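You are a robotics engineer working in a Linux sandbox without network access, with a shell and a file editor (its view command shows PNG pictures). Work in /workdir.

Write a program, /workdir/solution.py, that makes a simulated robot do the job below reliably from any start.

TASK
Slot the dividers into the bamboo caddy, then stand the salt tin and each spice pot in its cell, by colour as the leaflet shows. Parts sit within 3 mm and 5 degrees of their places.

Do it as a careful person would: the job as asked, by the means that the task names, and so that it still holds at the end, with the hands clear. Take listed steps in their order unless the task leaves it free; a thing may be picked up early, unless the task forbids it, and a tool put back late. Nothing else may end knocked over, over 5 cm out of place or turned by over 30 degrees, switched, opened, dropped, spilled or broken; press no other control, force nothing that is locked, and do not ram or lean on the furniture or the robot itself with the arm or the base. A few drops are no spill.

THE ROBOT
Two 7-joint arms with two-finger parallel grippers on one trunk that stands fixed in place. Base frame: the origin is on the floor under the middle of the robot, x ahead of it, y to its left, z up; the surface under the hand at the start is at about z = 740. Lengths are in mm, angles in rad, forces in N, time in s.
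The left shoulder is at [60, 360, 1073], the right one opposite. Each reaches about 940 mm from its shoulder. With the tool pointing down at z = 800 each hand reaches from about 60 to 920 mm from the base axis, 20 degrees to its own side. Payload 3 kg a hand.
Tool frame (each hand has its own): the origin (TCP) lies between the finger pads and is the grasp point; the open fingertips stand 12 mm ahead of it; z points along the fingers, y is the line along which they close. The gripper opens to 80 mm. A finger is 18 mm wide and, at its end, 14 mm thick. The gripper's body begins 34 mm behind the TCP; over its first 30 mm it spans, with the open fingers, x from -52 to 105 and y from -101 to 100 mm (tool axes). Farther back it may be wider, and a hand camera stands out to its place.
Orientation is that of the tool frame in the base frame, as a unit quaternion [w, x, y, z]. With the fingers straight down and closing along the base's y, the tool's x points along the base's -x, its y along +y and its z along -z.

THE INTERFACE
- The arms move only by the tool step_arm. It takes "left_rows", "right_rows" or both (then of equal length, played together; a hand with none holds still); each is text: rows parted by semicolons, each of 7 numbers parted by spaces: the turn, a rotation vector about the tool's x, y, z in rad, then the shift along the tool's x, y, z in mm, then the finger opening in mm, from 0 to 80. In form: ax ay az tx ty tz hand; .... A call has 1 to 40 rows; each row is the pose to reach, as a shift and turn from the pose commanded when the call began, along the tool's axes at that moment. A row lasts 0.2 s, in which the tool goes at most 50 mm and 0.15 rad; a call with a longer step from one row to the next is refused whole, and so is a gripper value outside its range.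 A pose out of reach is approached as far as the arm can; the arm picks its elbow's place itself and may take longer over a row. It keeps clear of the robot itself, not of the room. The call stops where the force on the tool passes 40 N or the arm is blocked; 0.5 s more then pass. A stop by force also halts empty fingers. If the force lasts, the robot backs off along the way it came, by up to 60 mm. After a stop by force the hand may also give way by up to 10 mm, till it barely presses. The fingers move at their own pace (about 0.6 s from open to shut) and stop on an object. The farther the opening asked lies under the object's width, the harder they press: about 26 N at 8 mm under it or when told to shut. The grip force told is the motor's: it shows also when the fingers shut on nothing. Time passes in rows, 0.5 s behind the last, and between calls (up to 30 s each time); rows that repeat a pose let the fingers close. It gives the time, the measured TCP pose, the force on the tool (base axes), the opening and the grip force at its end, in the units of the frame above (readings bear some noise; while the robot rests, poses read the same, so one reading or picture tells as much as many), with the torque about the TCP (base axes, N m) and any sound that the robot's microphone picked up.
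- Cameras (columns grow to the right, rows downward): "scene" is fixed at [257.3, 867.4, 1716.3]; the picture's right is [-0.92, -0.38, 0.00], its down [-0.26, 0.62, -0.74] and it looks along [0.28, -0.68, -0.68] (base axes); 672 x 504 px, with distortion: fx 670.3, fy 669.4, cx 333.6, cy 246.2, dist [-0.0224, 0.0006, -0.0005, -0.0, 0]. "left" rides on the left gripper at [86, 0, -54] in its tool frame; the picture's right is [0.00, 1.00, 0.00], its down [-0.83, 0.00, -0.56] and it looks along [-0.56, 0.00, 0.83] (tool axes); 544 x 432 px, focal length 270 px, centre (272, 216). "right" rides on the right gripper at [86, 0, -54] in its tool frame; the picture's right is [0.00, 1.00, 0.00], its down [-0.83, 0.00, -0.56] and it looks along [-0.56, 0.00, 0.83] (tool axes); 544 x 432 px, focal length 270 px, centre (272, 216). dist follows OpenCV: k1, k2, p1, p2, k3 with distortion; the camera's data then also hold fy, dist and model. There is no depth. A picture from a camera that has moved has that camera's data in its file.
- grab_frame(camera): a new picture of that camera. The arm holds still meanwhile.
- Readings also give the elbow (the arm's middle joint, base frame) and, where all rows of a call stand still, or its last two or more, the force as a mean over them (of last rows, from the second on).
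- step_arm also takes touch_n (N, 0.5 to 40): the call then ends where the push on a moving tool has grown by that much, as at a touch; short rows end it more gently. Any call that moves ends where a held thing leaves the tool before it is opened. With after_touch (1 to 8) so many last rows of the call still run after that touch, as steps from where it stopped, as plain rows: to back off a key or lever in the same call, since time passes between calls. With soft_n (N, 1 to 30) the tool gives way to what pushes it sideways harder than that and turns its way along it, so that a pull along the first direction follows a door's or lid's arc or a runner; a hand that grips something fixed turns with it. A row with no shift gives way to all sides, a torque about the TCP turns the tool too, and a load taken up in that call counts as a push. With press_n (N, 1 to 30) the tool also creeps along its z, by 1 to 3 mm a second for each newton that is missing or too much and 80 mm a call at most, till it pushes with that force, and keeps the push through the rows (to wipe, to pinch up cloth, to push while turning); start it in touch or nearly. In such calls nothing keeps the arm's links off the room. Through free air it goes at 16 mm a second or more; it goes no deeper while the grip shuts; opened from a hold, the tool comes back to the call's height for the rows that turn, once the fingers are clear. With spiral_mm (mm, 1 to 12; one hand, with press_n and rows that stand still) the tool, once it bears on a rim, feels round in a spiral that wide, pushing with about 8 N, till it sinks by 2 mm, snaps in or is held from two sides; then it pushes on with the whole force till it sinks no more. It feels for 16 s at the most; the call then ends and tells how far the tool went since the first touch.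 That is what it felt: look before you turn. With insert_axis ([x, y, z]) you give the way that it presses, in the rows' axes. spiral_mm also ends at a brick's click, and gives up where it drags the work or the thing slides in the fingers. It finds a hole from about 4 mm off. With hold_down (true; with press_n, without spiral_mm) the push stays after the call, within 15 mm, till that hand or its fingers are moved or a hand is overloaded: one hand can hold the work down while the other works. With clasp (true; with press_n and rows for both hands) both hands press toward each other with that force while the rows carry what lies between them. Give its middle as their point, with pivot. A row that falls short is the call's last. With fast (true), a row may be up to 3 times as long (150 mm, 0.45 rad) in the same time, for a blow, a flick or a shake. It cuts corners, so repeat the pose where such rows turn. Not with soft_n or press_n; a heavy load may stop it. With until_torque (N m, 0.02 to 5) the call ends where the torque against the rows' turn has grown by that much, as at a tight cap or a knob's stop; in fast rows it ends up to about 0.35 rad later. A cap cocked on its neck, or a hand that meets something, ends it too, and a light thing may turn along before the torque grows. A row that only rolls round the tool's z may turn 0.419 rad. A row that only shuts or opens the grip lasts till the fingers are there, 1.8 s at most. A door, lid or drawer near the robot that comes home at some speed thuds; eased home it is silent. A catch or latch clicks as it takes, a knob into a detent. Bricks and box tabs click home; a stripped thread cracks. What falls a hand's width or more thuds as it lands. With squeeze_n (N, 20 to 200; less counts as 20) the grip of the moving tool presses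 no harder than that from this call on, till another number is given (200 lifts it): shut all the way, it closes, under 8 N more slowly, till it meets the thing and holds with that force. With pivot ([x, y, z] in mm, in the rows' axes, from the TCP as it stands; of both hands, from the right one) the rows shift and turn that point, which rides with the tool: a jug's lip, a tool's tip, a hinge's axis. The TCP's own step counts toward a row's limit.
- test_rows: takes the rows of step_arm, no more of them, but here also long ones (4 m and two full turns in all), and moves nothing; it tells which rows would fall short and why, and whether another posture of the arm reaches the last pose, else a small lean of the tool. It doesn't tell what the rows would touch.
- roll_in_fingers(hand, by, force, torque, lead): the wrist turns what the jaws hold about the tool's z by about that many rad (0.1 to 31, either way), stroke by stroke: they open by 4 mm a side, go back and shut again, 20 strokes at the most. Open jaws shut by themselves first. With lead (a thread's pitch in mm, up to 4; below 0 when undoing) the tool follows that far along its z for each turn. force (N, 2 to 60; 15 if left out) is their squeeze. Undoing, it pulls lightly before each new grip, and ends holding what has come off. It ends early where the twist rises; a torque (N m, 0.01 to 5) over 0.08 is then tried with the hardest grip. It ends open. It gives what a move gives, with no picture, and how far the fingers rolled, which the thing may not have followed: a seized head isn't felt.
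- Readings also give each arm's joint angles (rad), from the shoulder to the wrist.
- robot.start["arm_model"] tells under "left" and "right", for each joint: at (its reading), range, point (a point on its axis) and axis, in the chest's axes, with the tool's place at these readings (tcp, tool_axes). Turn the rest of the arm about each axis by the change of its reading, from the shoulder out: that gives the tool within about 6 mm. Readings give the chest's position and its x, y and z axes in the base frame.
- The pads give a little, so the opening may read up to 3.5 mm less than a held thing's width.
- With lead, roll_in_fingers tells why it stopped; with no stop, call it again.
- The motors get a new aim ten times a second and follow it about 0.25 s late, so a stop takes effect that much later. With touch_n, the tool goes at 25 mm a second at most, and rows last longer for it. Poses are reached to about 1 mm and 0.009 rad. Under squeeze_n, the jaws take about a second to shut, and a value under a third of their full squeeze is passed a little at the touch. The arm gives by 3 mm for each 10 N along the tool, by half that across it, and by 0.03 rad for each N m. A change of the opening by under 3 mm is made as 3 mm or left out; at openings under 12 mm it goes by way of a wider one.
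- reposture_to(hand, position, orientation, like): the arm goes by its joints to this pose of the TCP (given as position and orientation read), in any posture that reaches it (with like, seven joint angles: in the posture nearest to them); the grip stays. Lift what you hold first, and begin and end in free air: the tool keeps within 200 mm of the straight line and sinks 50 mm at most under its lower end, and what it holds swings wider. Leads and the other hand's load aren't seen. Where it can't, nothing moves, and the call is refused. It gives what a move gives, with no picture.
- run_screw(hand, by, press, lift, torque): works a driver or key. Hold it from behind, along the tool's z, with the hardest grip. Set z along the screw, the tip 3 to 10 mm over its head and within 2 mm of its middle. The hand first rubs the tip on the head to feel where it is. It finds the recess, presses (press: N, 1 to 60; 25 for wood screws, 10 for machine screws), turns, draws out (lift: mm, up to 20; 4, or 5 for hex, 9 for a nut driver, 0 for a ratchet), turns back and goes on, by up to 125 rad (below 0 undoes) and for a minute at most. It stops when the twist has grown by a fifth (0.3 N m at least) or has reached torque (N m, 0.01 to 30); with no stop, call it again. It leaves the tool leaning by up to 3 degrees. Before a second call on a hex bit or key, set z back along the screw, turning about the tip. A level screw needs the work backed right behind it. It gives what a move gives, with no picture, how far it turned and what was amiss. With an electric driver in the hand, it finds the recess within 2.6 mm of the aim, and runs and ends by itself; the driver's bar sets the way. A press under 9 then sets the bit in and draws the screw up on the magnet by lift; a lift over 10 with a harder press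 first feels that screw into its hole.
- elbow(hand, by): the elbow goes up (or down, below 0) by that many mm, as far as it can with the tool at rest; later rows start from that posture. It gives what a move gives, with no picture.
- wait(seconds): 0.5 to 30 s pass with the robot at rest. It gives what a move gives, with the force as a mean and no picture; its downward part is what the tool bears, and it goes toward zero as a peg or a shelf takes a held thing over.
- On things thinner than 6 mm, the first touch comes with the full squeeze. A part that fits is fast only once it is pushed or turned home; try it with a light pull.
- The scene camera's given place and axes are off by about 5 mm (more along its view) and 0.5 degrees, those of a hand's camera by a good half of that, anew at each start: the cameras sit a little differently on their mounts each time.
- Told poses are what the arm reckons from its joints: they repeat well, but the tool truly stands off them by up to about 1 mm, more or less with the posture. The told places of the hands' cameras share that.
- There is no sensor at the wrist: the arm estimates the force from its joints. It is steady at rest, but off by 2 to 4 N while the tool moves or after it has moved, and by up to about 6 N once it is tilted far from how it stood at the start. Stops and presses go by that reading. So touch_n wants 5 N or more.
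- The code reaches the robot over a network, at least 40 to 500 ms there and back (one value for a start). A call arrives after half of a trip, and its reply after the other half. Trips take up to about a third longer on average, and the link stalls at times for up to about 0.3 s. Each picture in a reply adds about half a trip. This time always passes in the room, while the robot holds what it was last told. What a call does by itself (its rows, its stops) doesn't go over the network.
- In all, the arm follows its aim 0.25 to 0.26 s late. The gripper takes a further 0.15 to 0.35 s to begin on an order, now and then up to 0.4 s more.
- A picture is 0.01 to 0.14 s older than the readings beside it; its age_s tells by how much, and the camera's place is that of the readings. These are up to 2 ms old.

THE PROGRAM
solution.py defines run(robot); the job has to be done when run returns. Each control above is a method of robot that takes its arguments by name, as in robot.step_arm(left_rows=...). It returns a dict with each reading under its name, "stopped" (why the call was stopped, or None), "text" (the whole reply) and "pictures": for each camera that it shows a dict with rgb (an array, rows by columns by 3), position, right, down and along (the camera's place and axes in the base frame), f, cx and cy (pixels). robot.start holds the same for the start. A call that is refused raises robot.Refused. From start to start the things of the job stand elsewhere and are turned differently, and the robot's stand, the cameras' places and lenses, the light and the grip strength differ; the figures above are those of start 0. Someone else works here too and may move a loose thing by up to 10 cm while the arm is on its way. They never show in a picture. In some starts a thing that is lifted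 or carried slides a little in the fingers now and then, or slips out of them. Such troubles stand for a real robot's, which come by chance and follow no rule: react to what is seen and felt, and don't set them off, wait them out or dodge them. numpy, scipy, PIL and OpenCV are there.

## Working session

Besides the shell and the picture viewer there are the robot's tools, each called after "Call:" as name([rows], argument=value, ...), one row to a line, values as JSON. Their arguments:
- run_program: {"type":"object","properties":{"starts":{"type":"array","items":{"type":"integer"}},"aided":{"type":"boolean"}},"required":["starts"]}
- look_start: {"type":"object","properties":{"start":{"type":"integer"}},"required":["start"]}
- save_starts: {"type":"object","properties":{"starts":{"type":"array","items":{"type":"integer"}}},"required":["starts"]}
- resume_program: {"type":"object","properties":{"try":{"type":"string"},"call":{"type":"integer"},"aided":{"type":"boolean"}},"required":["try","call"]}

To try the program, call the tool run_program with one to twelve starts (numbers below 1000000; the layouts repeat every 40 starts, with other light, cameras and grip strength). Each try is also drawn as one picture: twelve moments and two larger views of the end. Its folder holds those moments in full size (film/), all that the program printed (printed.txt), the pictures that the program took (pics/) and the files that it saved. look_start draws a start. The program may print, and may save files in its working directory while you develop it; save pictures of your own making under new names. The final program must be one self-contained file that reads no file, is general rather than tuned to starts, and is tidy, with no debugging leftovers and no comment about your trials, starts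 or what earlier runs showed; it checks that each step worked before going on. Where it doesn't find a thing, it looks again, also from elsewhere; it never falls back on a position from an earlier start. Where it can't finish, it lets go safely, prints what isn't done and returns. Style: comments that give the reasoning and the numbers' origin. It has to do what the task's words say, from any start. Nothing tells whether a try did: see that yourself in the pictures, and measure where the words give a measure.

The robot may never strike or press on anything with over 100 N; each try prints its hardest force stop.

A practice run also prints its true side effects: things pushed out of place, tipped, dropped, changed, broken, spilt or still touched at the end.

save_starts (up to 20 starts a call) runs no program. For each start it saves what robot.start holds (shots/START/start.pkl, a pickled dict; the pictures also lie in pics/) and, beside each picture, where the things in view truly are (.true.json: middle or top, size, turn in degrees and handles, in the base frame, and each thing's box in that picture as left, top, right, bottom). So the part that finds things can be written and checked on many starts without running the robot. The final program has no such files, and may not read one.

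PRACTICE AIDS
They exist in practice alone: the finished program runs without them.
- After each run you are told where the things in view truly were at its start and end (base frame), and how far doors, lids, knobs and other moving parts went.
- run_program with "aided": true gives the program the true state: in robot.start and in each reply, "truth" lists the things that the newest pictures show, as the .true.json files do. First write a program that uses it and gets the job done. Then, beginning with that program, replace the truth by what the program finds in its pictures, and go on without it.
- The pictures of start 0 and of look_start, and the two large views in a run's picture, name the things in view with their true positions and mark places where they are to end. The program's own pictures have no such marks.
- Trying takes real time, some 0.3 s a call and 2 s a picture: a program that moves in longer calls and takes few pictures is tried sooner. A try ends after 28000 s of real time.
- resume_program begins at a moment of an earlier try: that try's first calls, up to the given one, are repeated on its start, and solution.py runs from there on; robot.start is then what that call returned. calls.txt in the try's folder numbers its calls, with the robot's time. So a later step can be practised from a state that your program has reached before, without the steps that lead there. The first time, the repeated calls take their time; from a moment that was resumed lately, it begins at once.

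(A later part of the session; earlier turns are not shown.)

View /workdir/pics/m3.png

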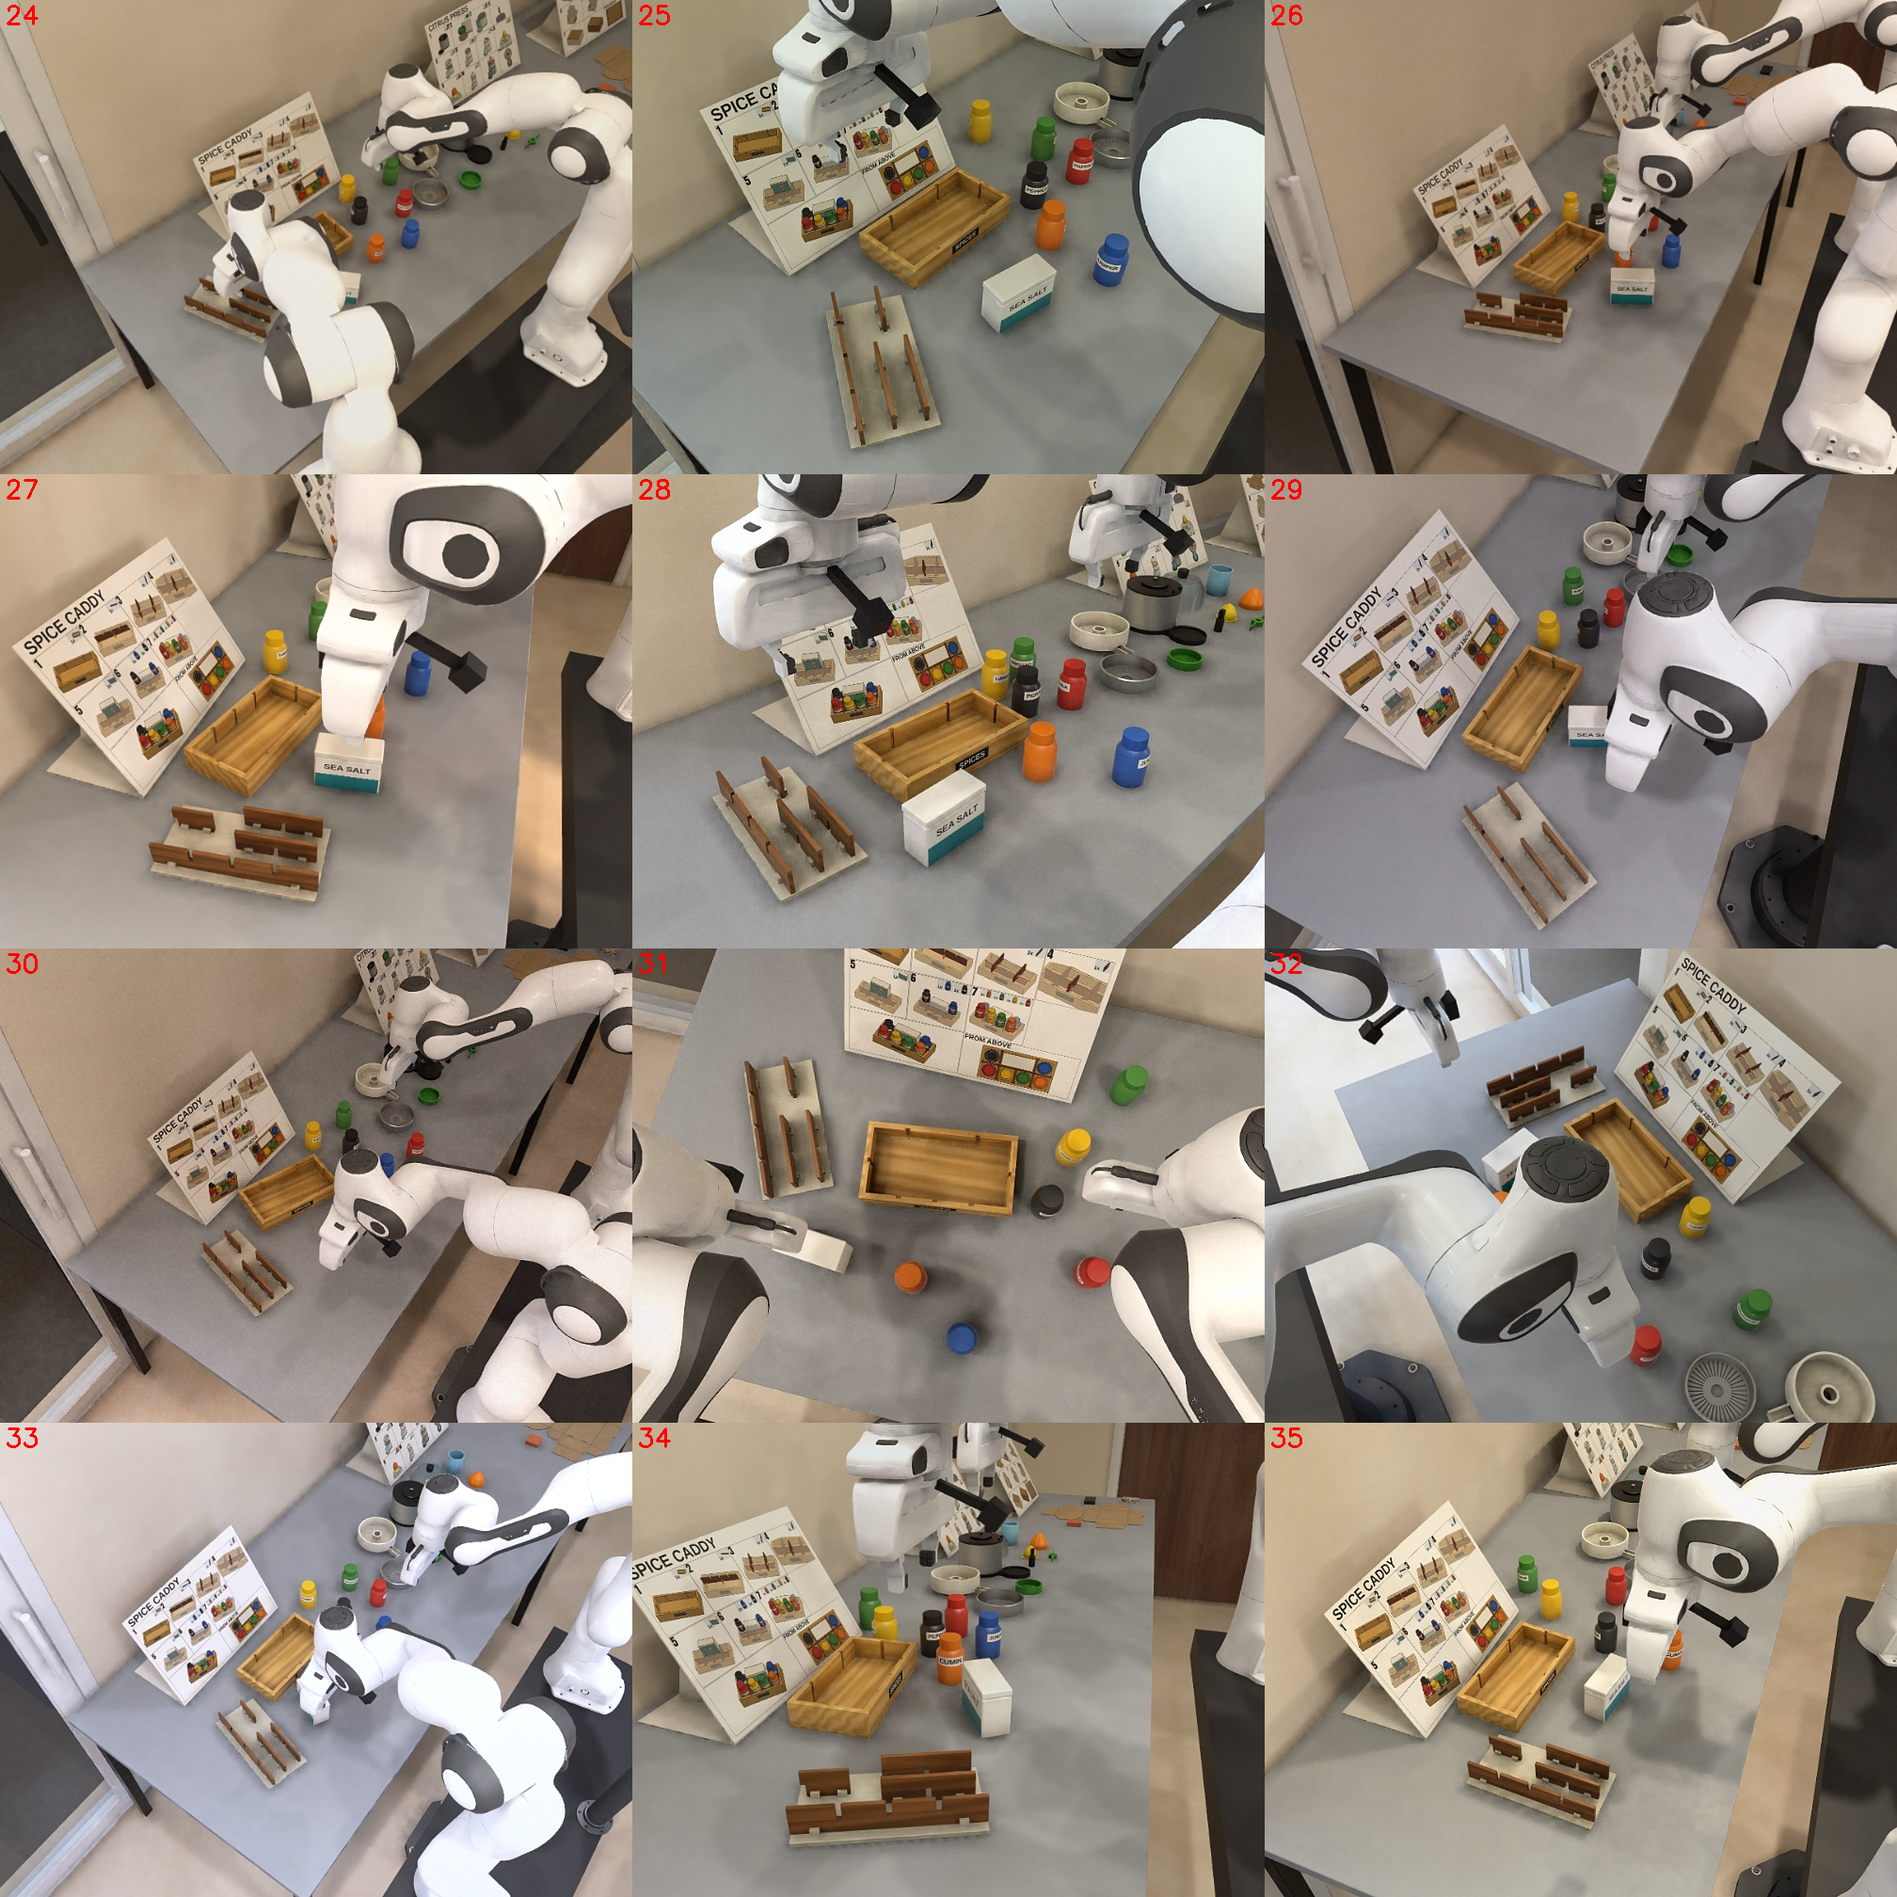

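View /workdir/pics/m4.png

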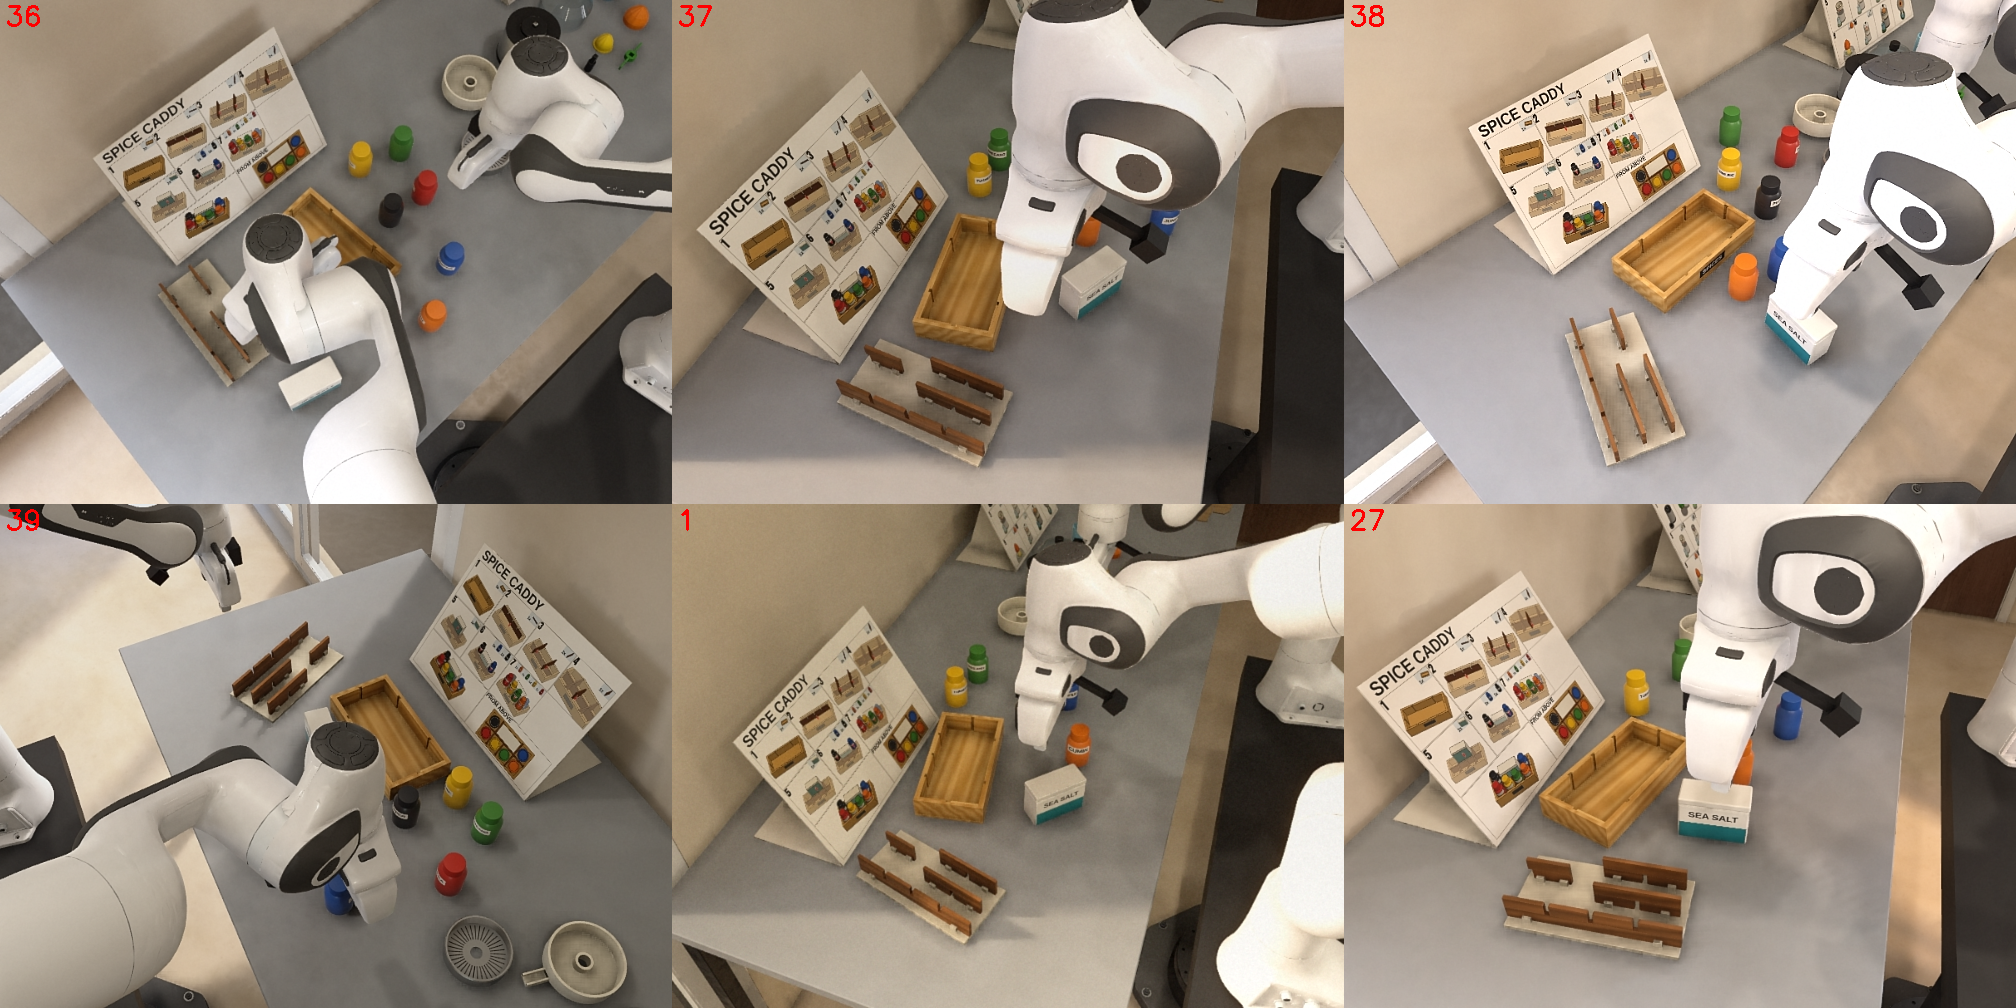

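```bash
mkdir -p /workdir/dev; cd /workdir; cat > dev/base.py <<'E'
import numpy as np, cv2, pickle, time
from scipy.spatial.transform import Rotation as Rot

def qmat(q):
    return Rot.from_quat([q[1], q[2], q[3], q[0]]).as_matrix()
def rz(a):
    c, s = np.cos(a), np.sin(a)
    return np.array([[c, -s, 0], [s, c, 0], [0, 0, 1.]])
def ry(a):
    c, s = np.cos(a), np.sin(a)
    return np.array([[c, 0, s], [0, 1, 0], [-s, 0, c]])
DOWN = np.diag([-1., 1, -1])
def down(yaw, pitch=0.):
    return rz(yaw) @ ry(pitch) @ DOWN
class Bot:
    def __init__(s, robot):
        s.r = robot; s.last = robot.start; s.grip = {'left': 80., 'right': 80.}; s.shots = []; s.truth = {}
        s.note(robot.start)
    def note(s, rep):
        if 'left_position' in rep: s.last = rep
        for t in rep.get('truth', []) or []:
            s.truth.setdefault(t['name'], []).append(t)
        return rep
    def pose(s, h):
        return np.array(s.last[h + '_position'], float), qmat(s.last[h + '_orientation'])
    def move(s, h, p, R=None, grip=None, step=35., turn=0.12, hold=1, **kw):
        p0, R0 = s.pose(h)
        if R is None: R = R0
        if grip is not None: s.grip[h] = grip
        d = R0.T @ (np.array(p, float) - p0); w = Rot.from_matrix(R0.T @ R).as_rotvec()
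        n = int(max(1, np.ceil(np.linalg.norm(d) / step), np.ceil(np.linalg.norm(w) / turn)))
        rows = [np.r_[w * k / n, d * k / n, s.grip[h]] for k in list(range(1, n + 1)) + [n] * hold]
        txt = ';'.join(' '.join('%.4f' % v for v in r) for r in rows)
        rep = s.note(s.r.step_arm(**{h + '_rows': txt}, **kw))
        p1, R1 = s.pose(h)
        print('move', h, np.round(p, 1), 'err', np.round(p1 - p, 1), np.round(Rot.from_matrix(R1 @ R.T).as_rotvec(), 4), 't', rep['t'], rep['stopped'], 'F', rep[h + '_contact_force'], 'w', rep[h + '_grip_width'], rep[h + '_joint angles'], list(rep.get('pictures', {})))
        return rep
    def shot(s, cam, tag=''):
        rep = s.note(s.r.grab_frame(camera=cam))
        d = dict(rep['pictures'][cam]); d['tag'] = tag; d['cam'] = cam; d['truth'] = rep.get('truth')
        if cam != 'scene': d['tcp'], d['R'] = s.pose(cam); d['width'] = s.last[cam + '_grip_width']
        s.shots.append(d)
        return rep
    def save(s):
        pickle.dump(s.shots, open('shots.pkl', 'wb'))
E
cat > dev/e1.py <<'E'
def run(robot):
    b = Bot(robot)
    print(robot.start['truth'])
    import os; print(os.getcwd(), [a for a in dir(robot) if not a.startswith('_')])
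    T = {k: np.array(v[0]['centre']) for k, v in b.truth.items()}
    c = T['bamboo caddy']; hld = T['divider holder']
    b.move('right', [400, -450, 1050])
    r = b.move('left', [c[0], c[1], 1000], down(0))
    print(r['text']); print(r.keys())
    r = b.shot('left', 'over caddy'); print(r['text']); print(r.keys())
    b.move('left', [c[0]-30, c[1], 900], down(0)); b.shot('left', 'caddy low')
    b.move('left', [c[0]+60, c[1], 950], down(0, 0.4)); b.shot('left', 'caddy top')
    b.move('left', [c[0]+40, c[1], 980], down(0, -0.6)); r = b.shot('left', 'leaflet'); print(r['truth'])
    b.move('left', [c[0]+60, c[1]-90, 930], down(0, -0.5)); b.shot('left', 'leaflet')
    b.move('left', [c[0]+60, c[1]+90, 930], down(0, -0.5)); b.shot('left', 'leaflet')
    b.move('left', [c[0]+90, c[1]+90, 1020], down(0, -0.5)); b.shot('left', 'leaflet')
    b.move('left', [c[0]+90, c[1]-90, 1020], down(0, -0.5)); b.shot('left', 'leaflet')
    b.move('left', [hld[0], hld[1], 950], down(0)); b.shot('left', 'holder')
    b.move('left', [hld[0], hld[1], 870], down(0)); b.shot('left', 'holder')
    b.move('left', [hld[0], hld[1], 870], down(np.pi/2)); b.shot('left', 'holder side')
    b.move('left', [hld[0], hld[1], 870], down(0))
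    b.move('left', [hld[0], hld[1]+40, 870], down(-np.pi/2)); b.shot('left', 'holder side')
    b.move('left', [hld[0], hld[1]+40, 950], down(0), grip=0, hold=5); b.shot('left', 'shut')
    b.save()
E
cat dev/base.py dev/e1.py > solution.py
```

```text
(no output)
```

Call:
run_program(starts=[0], aided=true)

```text
start 0: the program ran to its end; ended at 38 s after 28 calls; force stops 0; side effects: none; picture: runs/004_start0/film.png
truly, at the start (base frame, mm): bamboo caddy middle [711.0, 3.0, 763.0], turned -83.0 degrees; long divider middle [705.0, 300.0, 768.0], turned -2.0 degrees; cross divider middle [653.0, 257.0, 768.0], turned -2.0 degrees; cross divider middle [651.0, 212.0, 768.0], turned -2.0 degrees; short divider middle [785.0, 229.0, 768.0], turned -2.0 degrees; paprika pot middle [561.0, -326.0, 783.0], turned -31.0 degrees; turmeric pot middle [761.0, -189.0, 783.0], turned 133.0 degrees; oregano pot middle [655.0, -344.0, 783.0], turned -58.0 degrees; cumin pot middle [481.0, -69.0, 783.0], turned -150.0 degrees; pepper pot middle [597.0, -201.0, 783.0], turned -146.0 degrees; juniper pot middle [417.0, -215.0, 783.0], turned 118.0 degrees; sea salt tin middle [570.0, 35.0, 781.0], turned 100.0 degrees; pulp strainer middle [595.0, -480.0, 755.0], turned -90.0 degrees; divider holder middle [703.0, 255.0, 749.0], turned -92.0 degrees
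truly, at the end (base frame, mm): bamboo caddy middle [711.0, 3.0, 763.0], turned -83.0 degrees; long divider middle [705.0, 300.0, 768.0], turned -2.0 degrees; cross divider middle [653.0, 257.0, 768.0], turned -2.0 degrees; cross divider middle [651.0, 212.0, 768.0], turned -2.0 degrees; short divider middle [785.0, 229.0, 768.0], turned -2.0 degrees; paprika pot middle [561.0, -326.0, 783.0], turned -31.0 degrees; turmeric pot middle [761.0, -189.0, 783.0], turned 133.0 degrees; oregano pot middle [655.0, -344.0, 783.0], turned -58.0 degrees; cumin pot middle [481.0, -69.0, 783.0], turned -150.0 degrees; pepper pot middle [597.0, -201.0, 783.0], turned -146.0 degrees; juniper pot middle [417.0, -215.0, 783.0], turned 118.0 degrees; sea salt tin middle [570.0, 35.0, 781.0], turned 100.0 degrees; divider holder middle [703.0, 255.0, 749.0], turned -92.0 degrees; pulp strainer middle [595.0, -480.0, 755.0], turned -90.0 degrees; drip dish middle [555.0, -625.0, 749.0], turned -90.0 degrees; leaflet middle [926.0, -60.0, 873.0], turned -89.0 degrees
me': 'juniper pot', 'centre': [417.0, -215.0, 783.0], 'size': [50.0, 50.0, 86.0], 'yaw': 118.0, 'tilt': 0, 'foot_top_z': [740.0, 826.0]}, {'name': 'sea salt tin', 'centre': [570.0, 35.0, 781.0], 'size': [109.0, 49.0, 82.0], 'yaw': 100.0, 'tilt': 0, 'foot_top_z': [740.0, 822.0]}, {'name': 'leaflet', 'centre': [926.0, -60.0, 873.0], 'size': [420.0, 193.0, 265.0], 'yaw': -89.0, 'tilt': 0, 'foot_top_z': [740.0, 1005.0]}, {'name': 'divider holder', 'centre': [703.0, 255.0, 749.0], 'size': [124.0, 240.0, 18.0], 'yaw': -92.0, 'tilt': 0, 'foot_top_z': [740.0, 758.0]}, {'name': 'pulp strainer', 'centre': [595.0, -480.0, 755.0], 'size': [112.0, 112.0, 30.0], 'yaw': -90.0, 'tilt': 0, 'foot_top_z': [740.0, 770.0]}, {'name': 'drip dish',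 'centre': [555.0, -625.0, 749.0], 'size': [70.0, 70.0, 19.0], 'yaw': -90.0, 'tilt': 0, 'foot_top_z': [740.0, 759.0]}]
move left [771. -87. 930.] err [ 0.  -0.1  0.2] [-0.0024 -0.003   0.0014] t 12.1 None F [-0.5, 0.7, 1.5] w 80.0 [0.595, 0.923, -0.003, 1.152, -0.433, 0.684, 0.881] []
move left [771.  93. 930.] err [ 0.8  0.7 -0.1] [ 0.0005  0.0008 -0.0019] t 14.2 None F [0.5, -0.9, 0.8] w 80.0 [0.367, 0.634, -0.01, 1.677, -0.435, 0.391, 0.723] []
move left [ 801.   93. 1020.] err [ 0.  -0.7  0.3] [ 0.0005  0.0028 -0.0019] t 15.7 None F [-0.6, 0.4, 0.6] w 80.0 [0.297, 0.593, 0.082, 1.504, -0.375, 0.606, 0.614] []
move left [ 801.  -87. 1020.] err [-0.4 -0.1  0. ] [ 0.0005  0.0008 -0.0019] t 18.0 None F [-1.0, 0.0, 1.7] w 80.0 [0.559, 0.984, 0.059, 0.82, -0.391, 0.944, 0.747] []
move left [703. 255. 950.] err [-0.2  0.3 -1.3] [-0.002 -0.004 -0.002] t 21.1 None F [-0.8, -1.1, 0.9] w 80.0 [0.03, 0.44, 0.147, 1.791, -0.077, 0.913, 0.208] []
move left [703. 255. 870.] err [-0.3 -0.1  0.6] [0.    0.002 0.004] t 22.6 None F [-0.3, -0.3, 0.2] w 80.0 [0.017, 0.567, 0.159, 1.813, -0.122, 0.773, 0.243] []
move left [703. 255. 870.] err [ 0.6 -0.4 -0.2] [-0.0014  0.0042 -0.0028] t 26.3 None F [-0.3, 0.3, 0.4] w 80.0 [0.283, 0.569, -0.133, 1.808, 0.105, 0.773, 1.663] []
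move left [703. 255. 870.] err [-0.1  0.1  0. ] [ 0.002 -0.006  0.004] t 30.0 None F [-0.4, 0.1, 0.5] w 80.0 [0.035, 0.564, 0.14, 1.82, -0.112, 0.763, 0.237] []
move left [703. 295. 870.] err [0.  0.4 0.1] [ 0.0014 -0.0014 -0.0028] t 33.6 None F [-1.2, -0.7, 1.0] w 80.0 [-0.3, 0.597, 0.438, 1.829, -0.346, 0.789, -1.257] []
move left [703. 295. 950.] err [ 0.2 -0.1  0.2] [-0.002  0.     0.002] t 38.1 None F [-0.5, -0.6, 0.0] w 0.0 [-0.079, 0.429, 0.199, 1.81, -0.101, 0.913, 0.168] []
```

```bash
cd /workdir; ls runs/004_start0 runs/004_start0/pics; cut -c1-400 runs/004_start0/printed.txt | head -60; cat runs/004_start0/calls.txt | cut -c1-150 | head -8
```

```text
runs/004_start0:
calls.txt
film
film.png
pics
printed.txt
shots.pkl
solution.py

runs/004_start0/pics:
000_left.json
000_left.png
000_right.json
000_right.png
000_scene.json
000_scene.png
003_left.json
003_left.png
006_left.json
006_left.png
008_left.json
008_left.png
010_left.json
010_left.png
013_left.json
013_left.png
015_left.json
015_left.png
017_left.json
017_left.png
020_left.json
020_left.png
022_left.json
022_left.png
024_left.json
024_left.png
027_left.json
027_left.png
031_left.json
031_left.png
033_left.json
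033_left.png
[{'name': 'bamboo caddy', 'centre': [711.0, 3.0, 763.0], 'size': [254.0, 134.0, 46.0], 'yaw': -83.0, 'tilt': 0, 'foot_top_z': [740.0, 786.0]}, {'name': 'long divider', 'centre': [705.0, 300.0, 768.0], 'size': [241.0, 6.0, 40.0], 'yaw': -2.0, 'tilt': 0, 'foot_top_z': [748.0, 788.0]}, {'name': 'cross divider', 'centre': [653.0, 257.0, 768.0], 'size': [121.0, 6.0, 40.0], 'yaw': -2.0, 'tilt': 0, 'foot
/workdir/runs/004_start0 ['Refused', 'start']
move right [ 400 -450 1050] err [ 0.  -0.1 -0.2] [0. 0. 0.] t 2.1 None F [-0.3, 2.1, -1.5] w 80.0 [-0.098, -0.602, -0.155, 2.698, -0.101, 1.042, -0.176] []
move left [ 711.    3. 1000.] err [-0.5  0.  -0.2] [0.002 0.002 0.002] t 4.9 None F [-0.2, 0.8, 0.8] w 80.0 [0.36, 0.703, 0.209, 1.23, -0.143, 1.223, 0.572] []
t: 4.9
left_position: [710.5, 3.0, 999.8]
left_orientation: [-0.001, -0.001, 1.0, 0.001]
left_contact_force: [-0.2, 0.8, 0.8]
left_ft_torque: [-0.27, -0.08, -0.13]
left_grip_width: 80.0
left_grasp_force: 0.0
left_joint angles: [0.36, 0.703, 0.209, 1.23, -0.143, 1.223, 0.572]
left_elbow: [302.9, 250.1, 1262.1]
right_position: [400.0, -450.0, 1049.9]
right_orientation: [0.0, 0.0, 1.0, 0.0]
right_contact_force: [-1.5, 0.9, -1.0]
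right_ft_torque: [-0.17, -0.1, 0.11]
right_grip_width: 80.0
right_grasp_force: 0.0
right_joint angles: [-0.098, -0.602, -0.154, 2.698, -0.101, 1.044, -0.175]
right_elbow: [-53.0, -362.3, 1380.0]
left joints allow a turn about the tool's z of: [4.538, -1.571]
chest position: [0.1, 0.0, 1073.0]
chest axes: [[1.0, -0.0001, 0.0], [0.0001, 1.0, 0.0], [0.0, 0.0, 1.0]]
dict_keys(['stopped', 'text', 't', 'left_position', 'left_orientation', 'left_contact_force', 'left_ft_torque', 'left_grip_width', 'left_grasp_force', 'left_joint angles', 'left_elbow', 'right_position', 'right_orientation', 'right_contact_force', 'right_ft_torque', 'right_grip_width', 'right_grasp_force', 'right_joint angles', 'right_elbow', "left joints allow a turn about the tool's z of", 'ches
taken
dict_keys(['stopped', 'text', 'taken', 'truth', 'pictures'])
move left [681.   3. 900.] err [ 1.3 -0.3  0.7] [0.    0.    0.002] t 6.4 None F [-1.1, 0.2, 0.7] w 80.0 [0.367, 0.716, 0.199, 1.473, -0.157, 0.969, 0.609] []
move left [771.   3. 950.] err [-39.2   0.4 -21.5] [-0.0043 -0.1756 -0.0012] t 8.1 None F [-1.0, 0.3, 0.6] w 80.0 [0.394, 1.178, 0.209, 0.539, -0.086, 1.628, 0.497] []
move left [751.   3. 980.] err [-0.5 -0.5 -0.1] [ 0.0038 -0.0011  0.0012] t 10.5 None F [-0.7, -0.7, 0.4] w 80.0 [0.562, 0.604, -0.087, 1.613, -0.555, 0.452, 0.948] []
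[{'name': 'bamboo caddy', 'centre': [711.0, 3.0, 763.0], 'size': [254.0, 134.0, 46.0], 'yaw': -83.0, 'tilt': 0, 'foot_top_z': [740.0, 786.0]}, {'name': 'long divider', 'centre': [705.0, 300.0, 768.0], 'size': [241.0, 6.0, 40.0], 'yaw': -2.0, 'tilt': 0, 'foot_top_z': [748.0, 788.0]}, {'name': 'cross divider', 'centre': [653.0, 257.0, 768.0], 'size': [121.0, 6.0, 40.0], 'yaw': -2.0, 'tilt': 0, 'foot
move left [771. -87. 930.] err [ 0.  -0.1  0.2] [-0.0024 -0.003   0.0014] t 12.1 None F [-0.5, 0.7, 1.5] w 80.0 [0.595, 0.923, -0.003, 1.152, -0.433, 0.684, 0.881] []
move left [771.  93. 930.] err [ 0.8  0.7 -0.1] [ 0.0005  0.0008 -0.0019] t 14.2 None F [0.5, -0.9, 0.8] w 80.0 [0.367, 0.634, -0.01, 1.677, -0.435, 0.391, 0.723] []
move left [ 801.   93. 1020.] err [ 0.  -0.7  0.3] [ 0.0005  0.0028 -0.0019] t 15.7 None F [-0.6, 0.4, 0.6] w 80.0 [0.297, 0.593, 0.082, 1.504, -0.375, 0.606, 0.614] []
move left [ 801.  -87. 1020.] err [-0.4 -0.1  0. ] [ 0.0005  0.0008 -0.0019] t 18.0 None F [-1.0, 0.0, 1.7] w 80.0 [0.559, 0.984, 0.059, 0.82, -0.391, 0.944, 0.747] []
move left [703. 255. 950.] err [-0.2  0.3 -1.3] [-0.002 -0.004 -0.002] t 21.1 None F [-0.8, -1.1, 0.9] w 80.0 [0.03, 0.44, 0.147, 1.791, -0.077, 0.913, 0.208] []
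move left [703. 255. 870.] err [-0.3 -0.1  0.6] [0.    0.002 0.004] t 22.6 None F [-0.3, -0.3, 0.2] w 80.0 [0.017, 0.567, 0.159, 1.813, -0.122, 0.773, 0.243] []
move left [703. 255. 870.] err [ 0.6 -0.4 -0.2] [-0.0014  0.0042 -0.0028] t 26.3 None F [-0.3, 0.3, 0.4] w 80.0 [0.283, 0.569, -0.133, 1.808, 0.105, 0.773, 1.663] []
move left [703. 255. 870.] err [-0.1  0.1  0. ] [ 0.002 -0.006  0.004] t 30.0 None F [-0.4, 0.1, 0.5] w 80.0 [0.035, 0.564, 0.14, 1.82, -0.112, 0.763, 0.237] []
move left [703. 295. 870.] err [0.  0.4 0.1] [ 0.0014 -0.0014 -0.0028] t 33.6 None F [-1.2, -0.7, 1.0] w 80.0 [-0.3, 0.597, 0.438, 1.829, -0.346, 0.789, -1.257] []
move left [703. 295. 950.] err [ 0.2 -0.1  0.2] [-0.002  0.     0.002] t 38.1 None F [-0.5, -0.6, 0.0] w 0.0 [-0.079, 0.429, 0.199, 1.81, -0.101, 0.913, 0.168] []
1 2.1 s step_arm
2 4.9 s step_arm
3 5.0 s grab_frame
4 6.4 s step_arm
5 6.5 s grab_frame
6 8.1 s step_arm
7 8.2 s grab_frame
8 10.5 s step_arm
```

View /workdir/runs/004_start0/film.png

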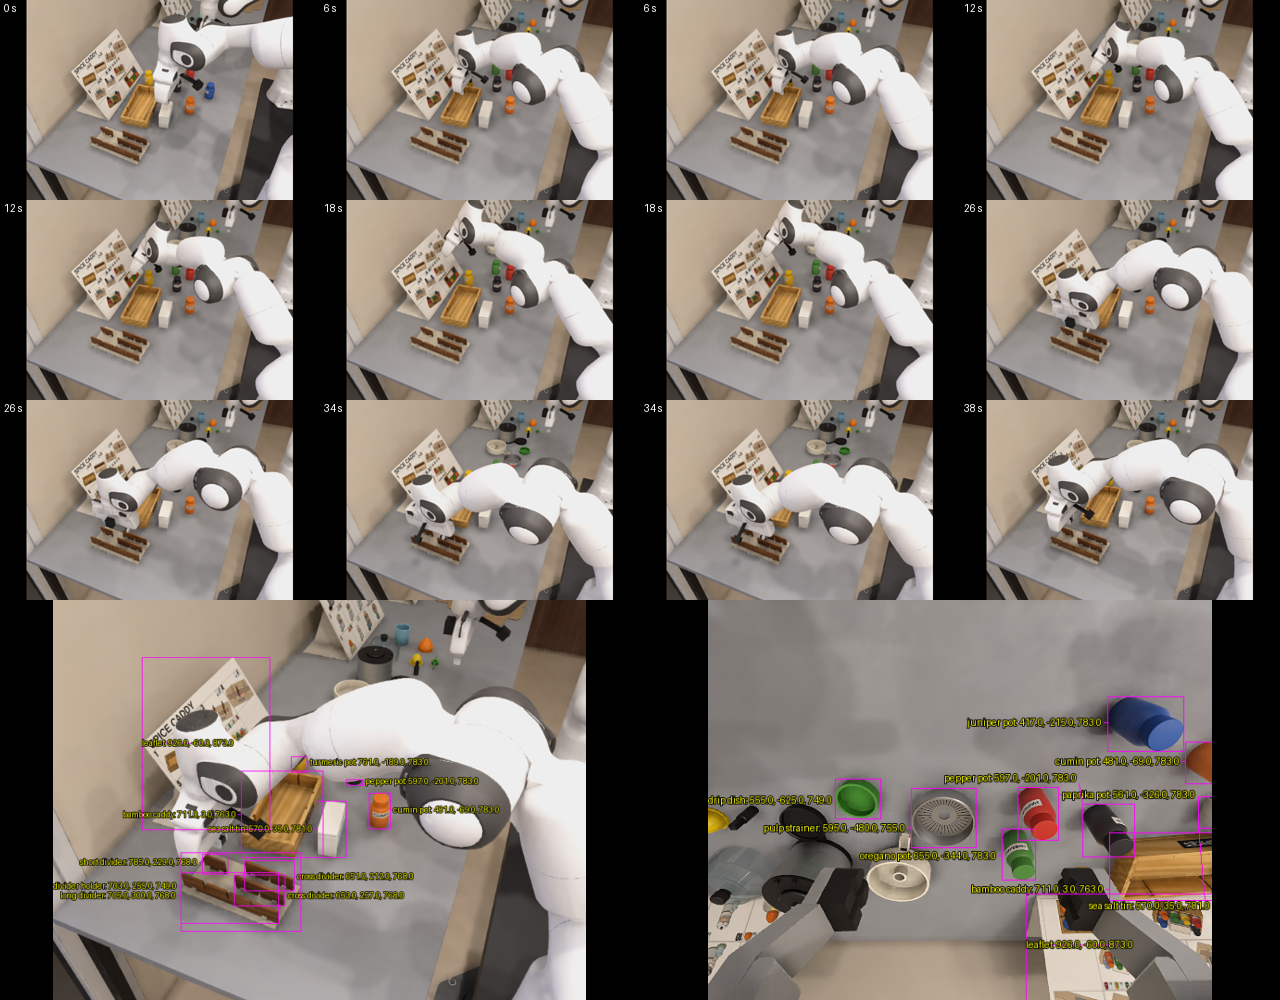

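```bash
cd /workdir; cat > dev/mont.py <<'E'
import pickle,cv2,numpy as np,sys
def mont(ims,cols,path,scale=1):
    ims=[cv2.resize(i,None,fx=scale,fy=scale,interpolation=cv2.INTER_CUBIC) for i in ims]
    h=max(i.shape[0] for i in ims); w=max(i.shape[1] for i in ims)
    ims=[np.pad(i,((0,h-i.shape[0]),(0,w-i.shape[1]),(0,0))) for i in ims]
    while len(ims)%cols: ims.append(np.zeros_like(ims[0]))
    m=np.vstack([np.hstack(ims[i:i+cols]) for i in range(0,len(ims),cols)])
    cv2.imwrite(path,np.ascontiguousarray(m[...,::-1]))
E
python3 - <<'E'
import sys; sys.path.insert(0,'dev')
from mont import *
S=pickle.load(open('runs/004_start0/shots.pkl','rb'))
mont([S[i]['rgb'][::-1,::-1] for i in (4,5,6,7)],2,'pics/a.png',1.6)
mont([S[i]['rgb'][::-1,::-1] for i in (1,2,9,10,11,12)],2,'pics/b.png',1.5)
print({k:v for k,v in S[1].items() if k not in('rgb','truth')})
E
```

```text
{'position': array([596.8,   2.1, 955.8]), 'right': array([-0.0023,  1.    , -0.0022]), 'down': array([0.8273, 0.0032, 0.5618]), 'along': array([ 5.618e-01, -5.000e-04, -8.273e-01]), 'f': 270.5, 'cx': 272.0, 'cy': 216.0, 'age_s': 0.022, 'tag': 'caddy low', 'cam': 'left', 'tcp': array([682.3,   2.7, 900.7]), 'R': array([[-0.999998, -0.002   ,  0.      ],
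       [-0.002   ,  0.999998,  0.      ],
       [-0.      ,  0.      , -1.      ]]), 'width': 80.0}
```

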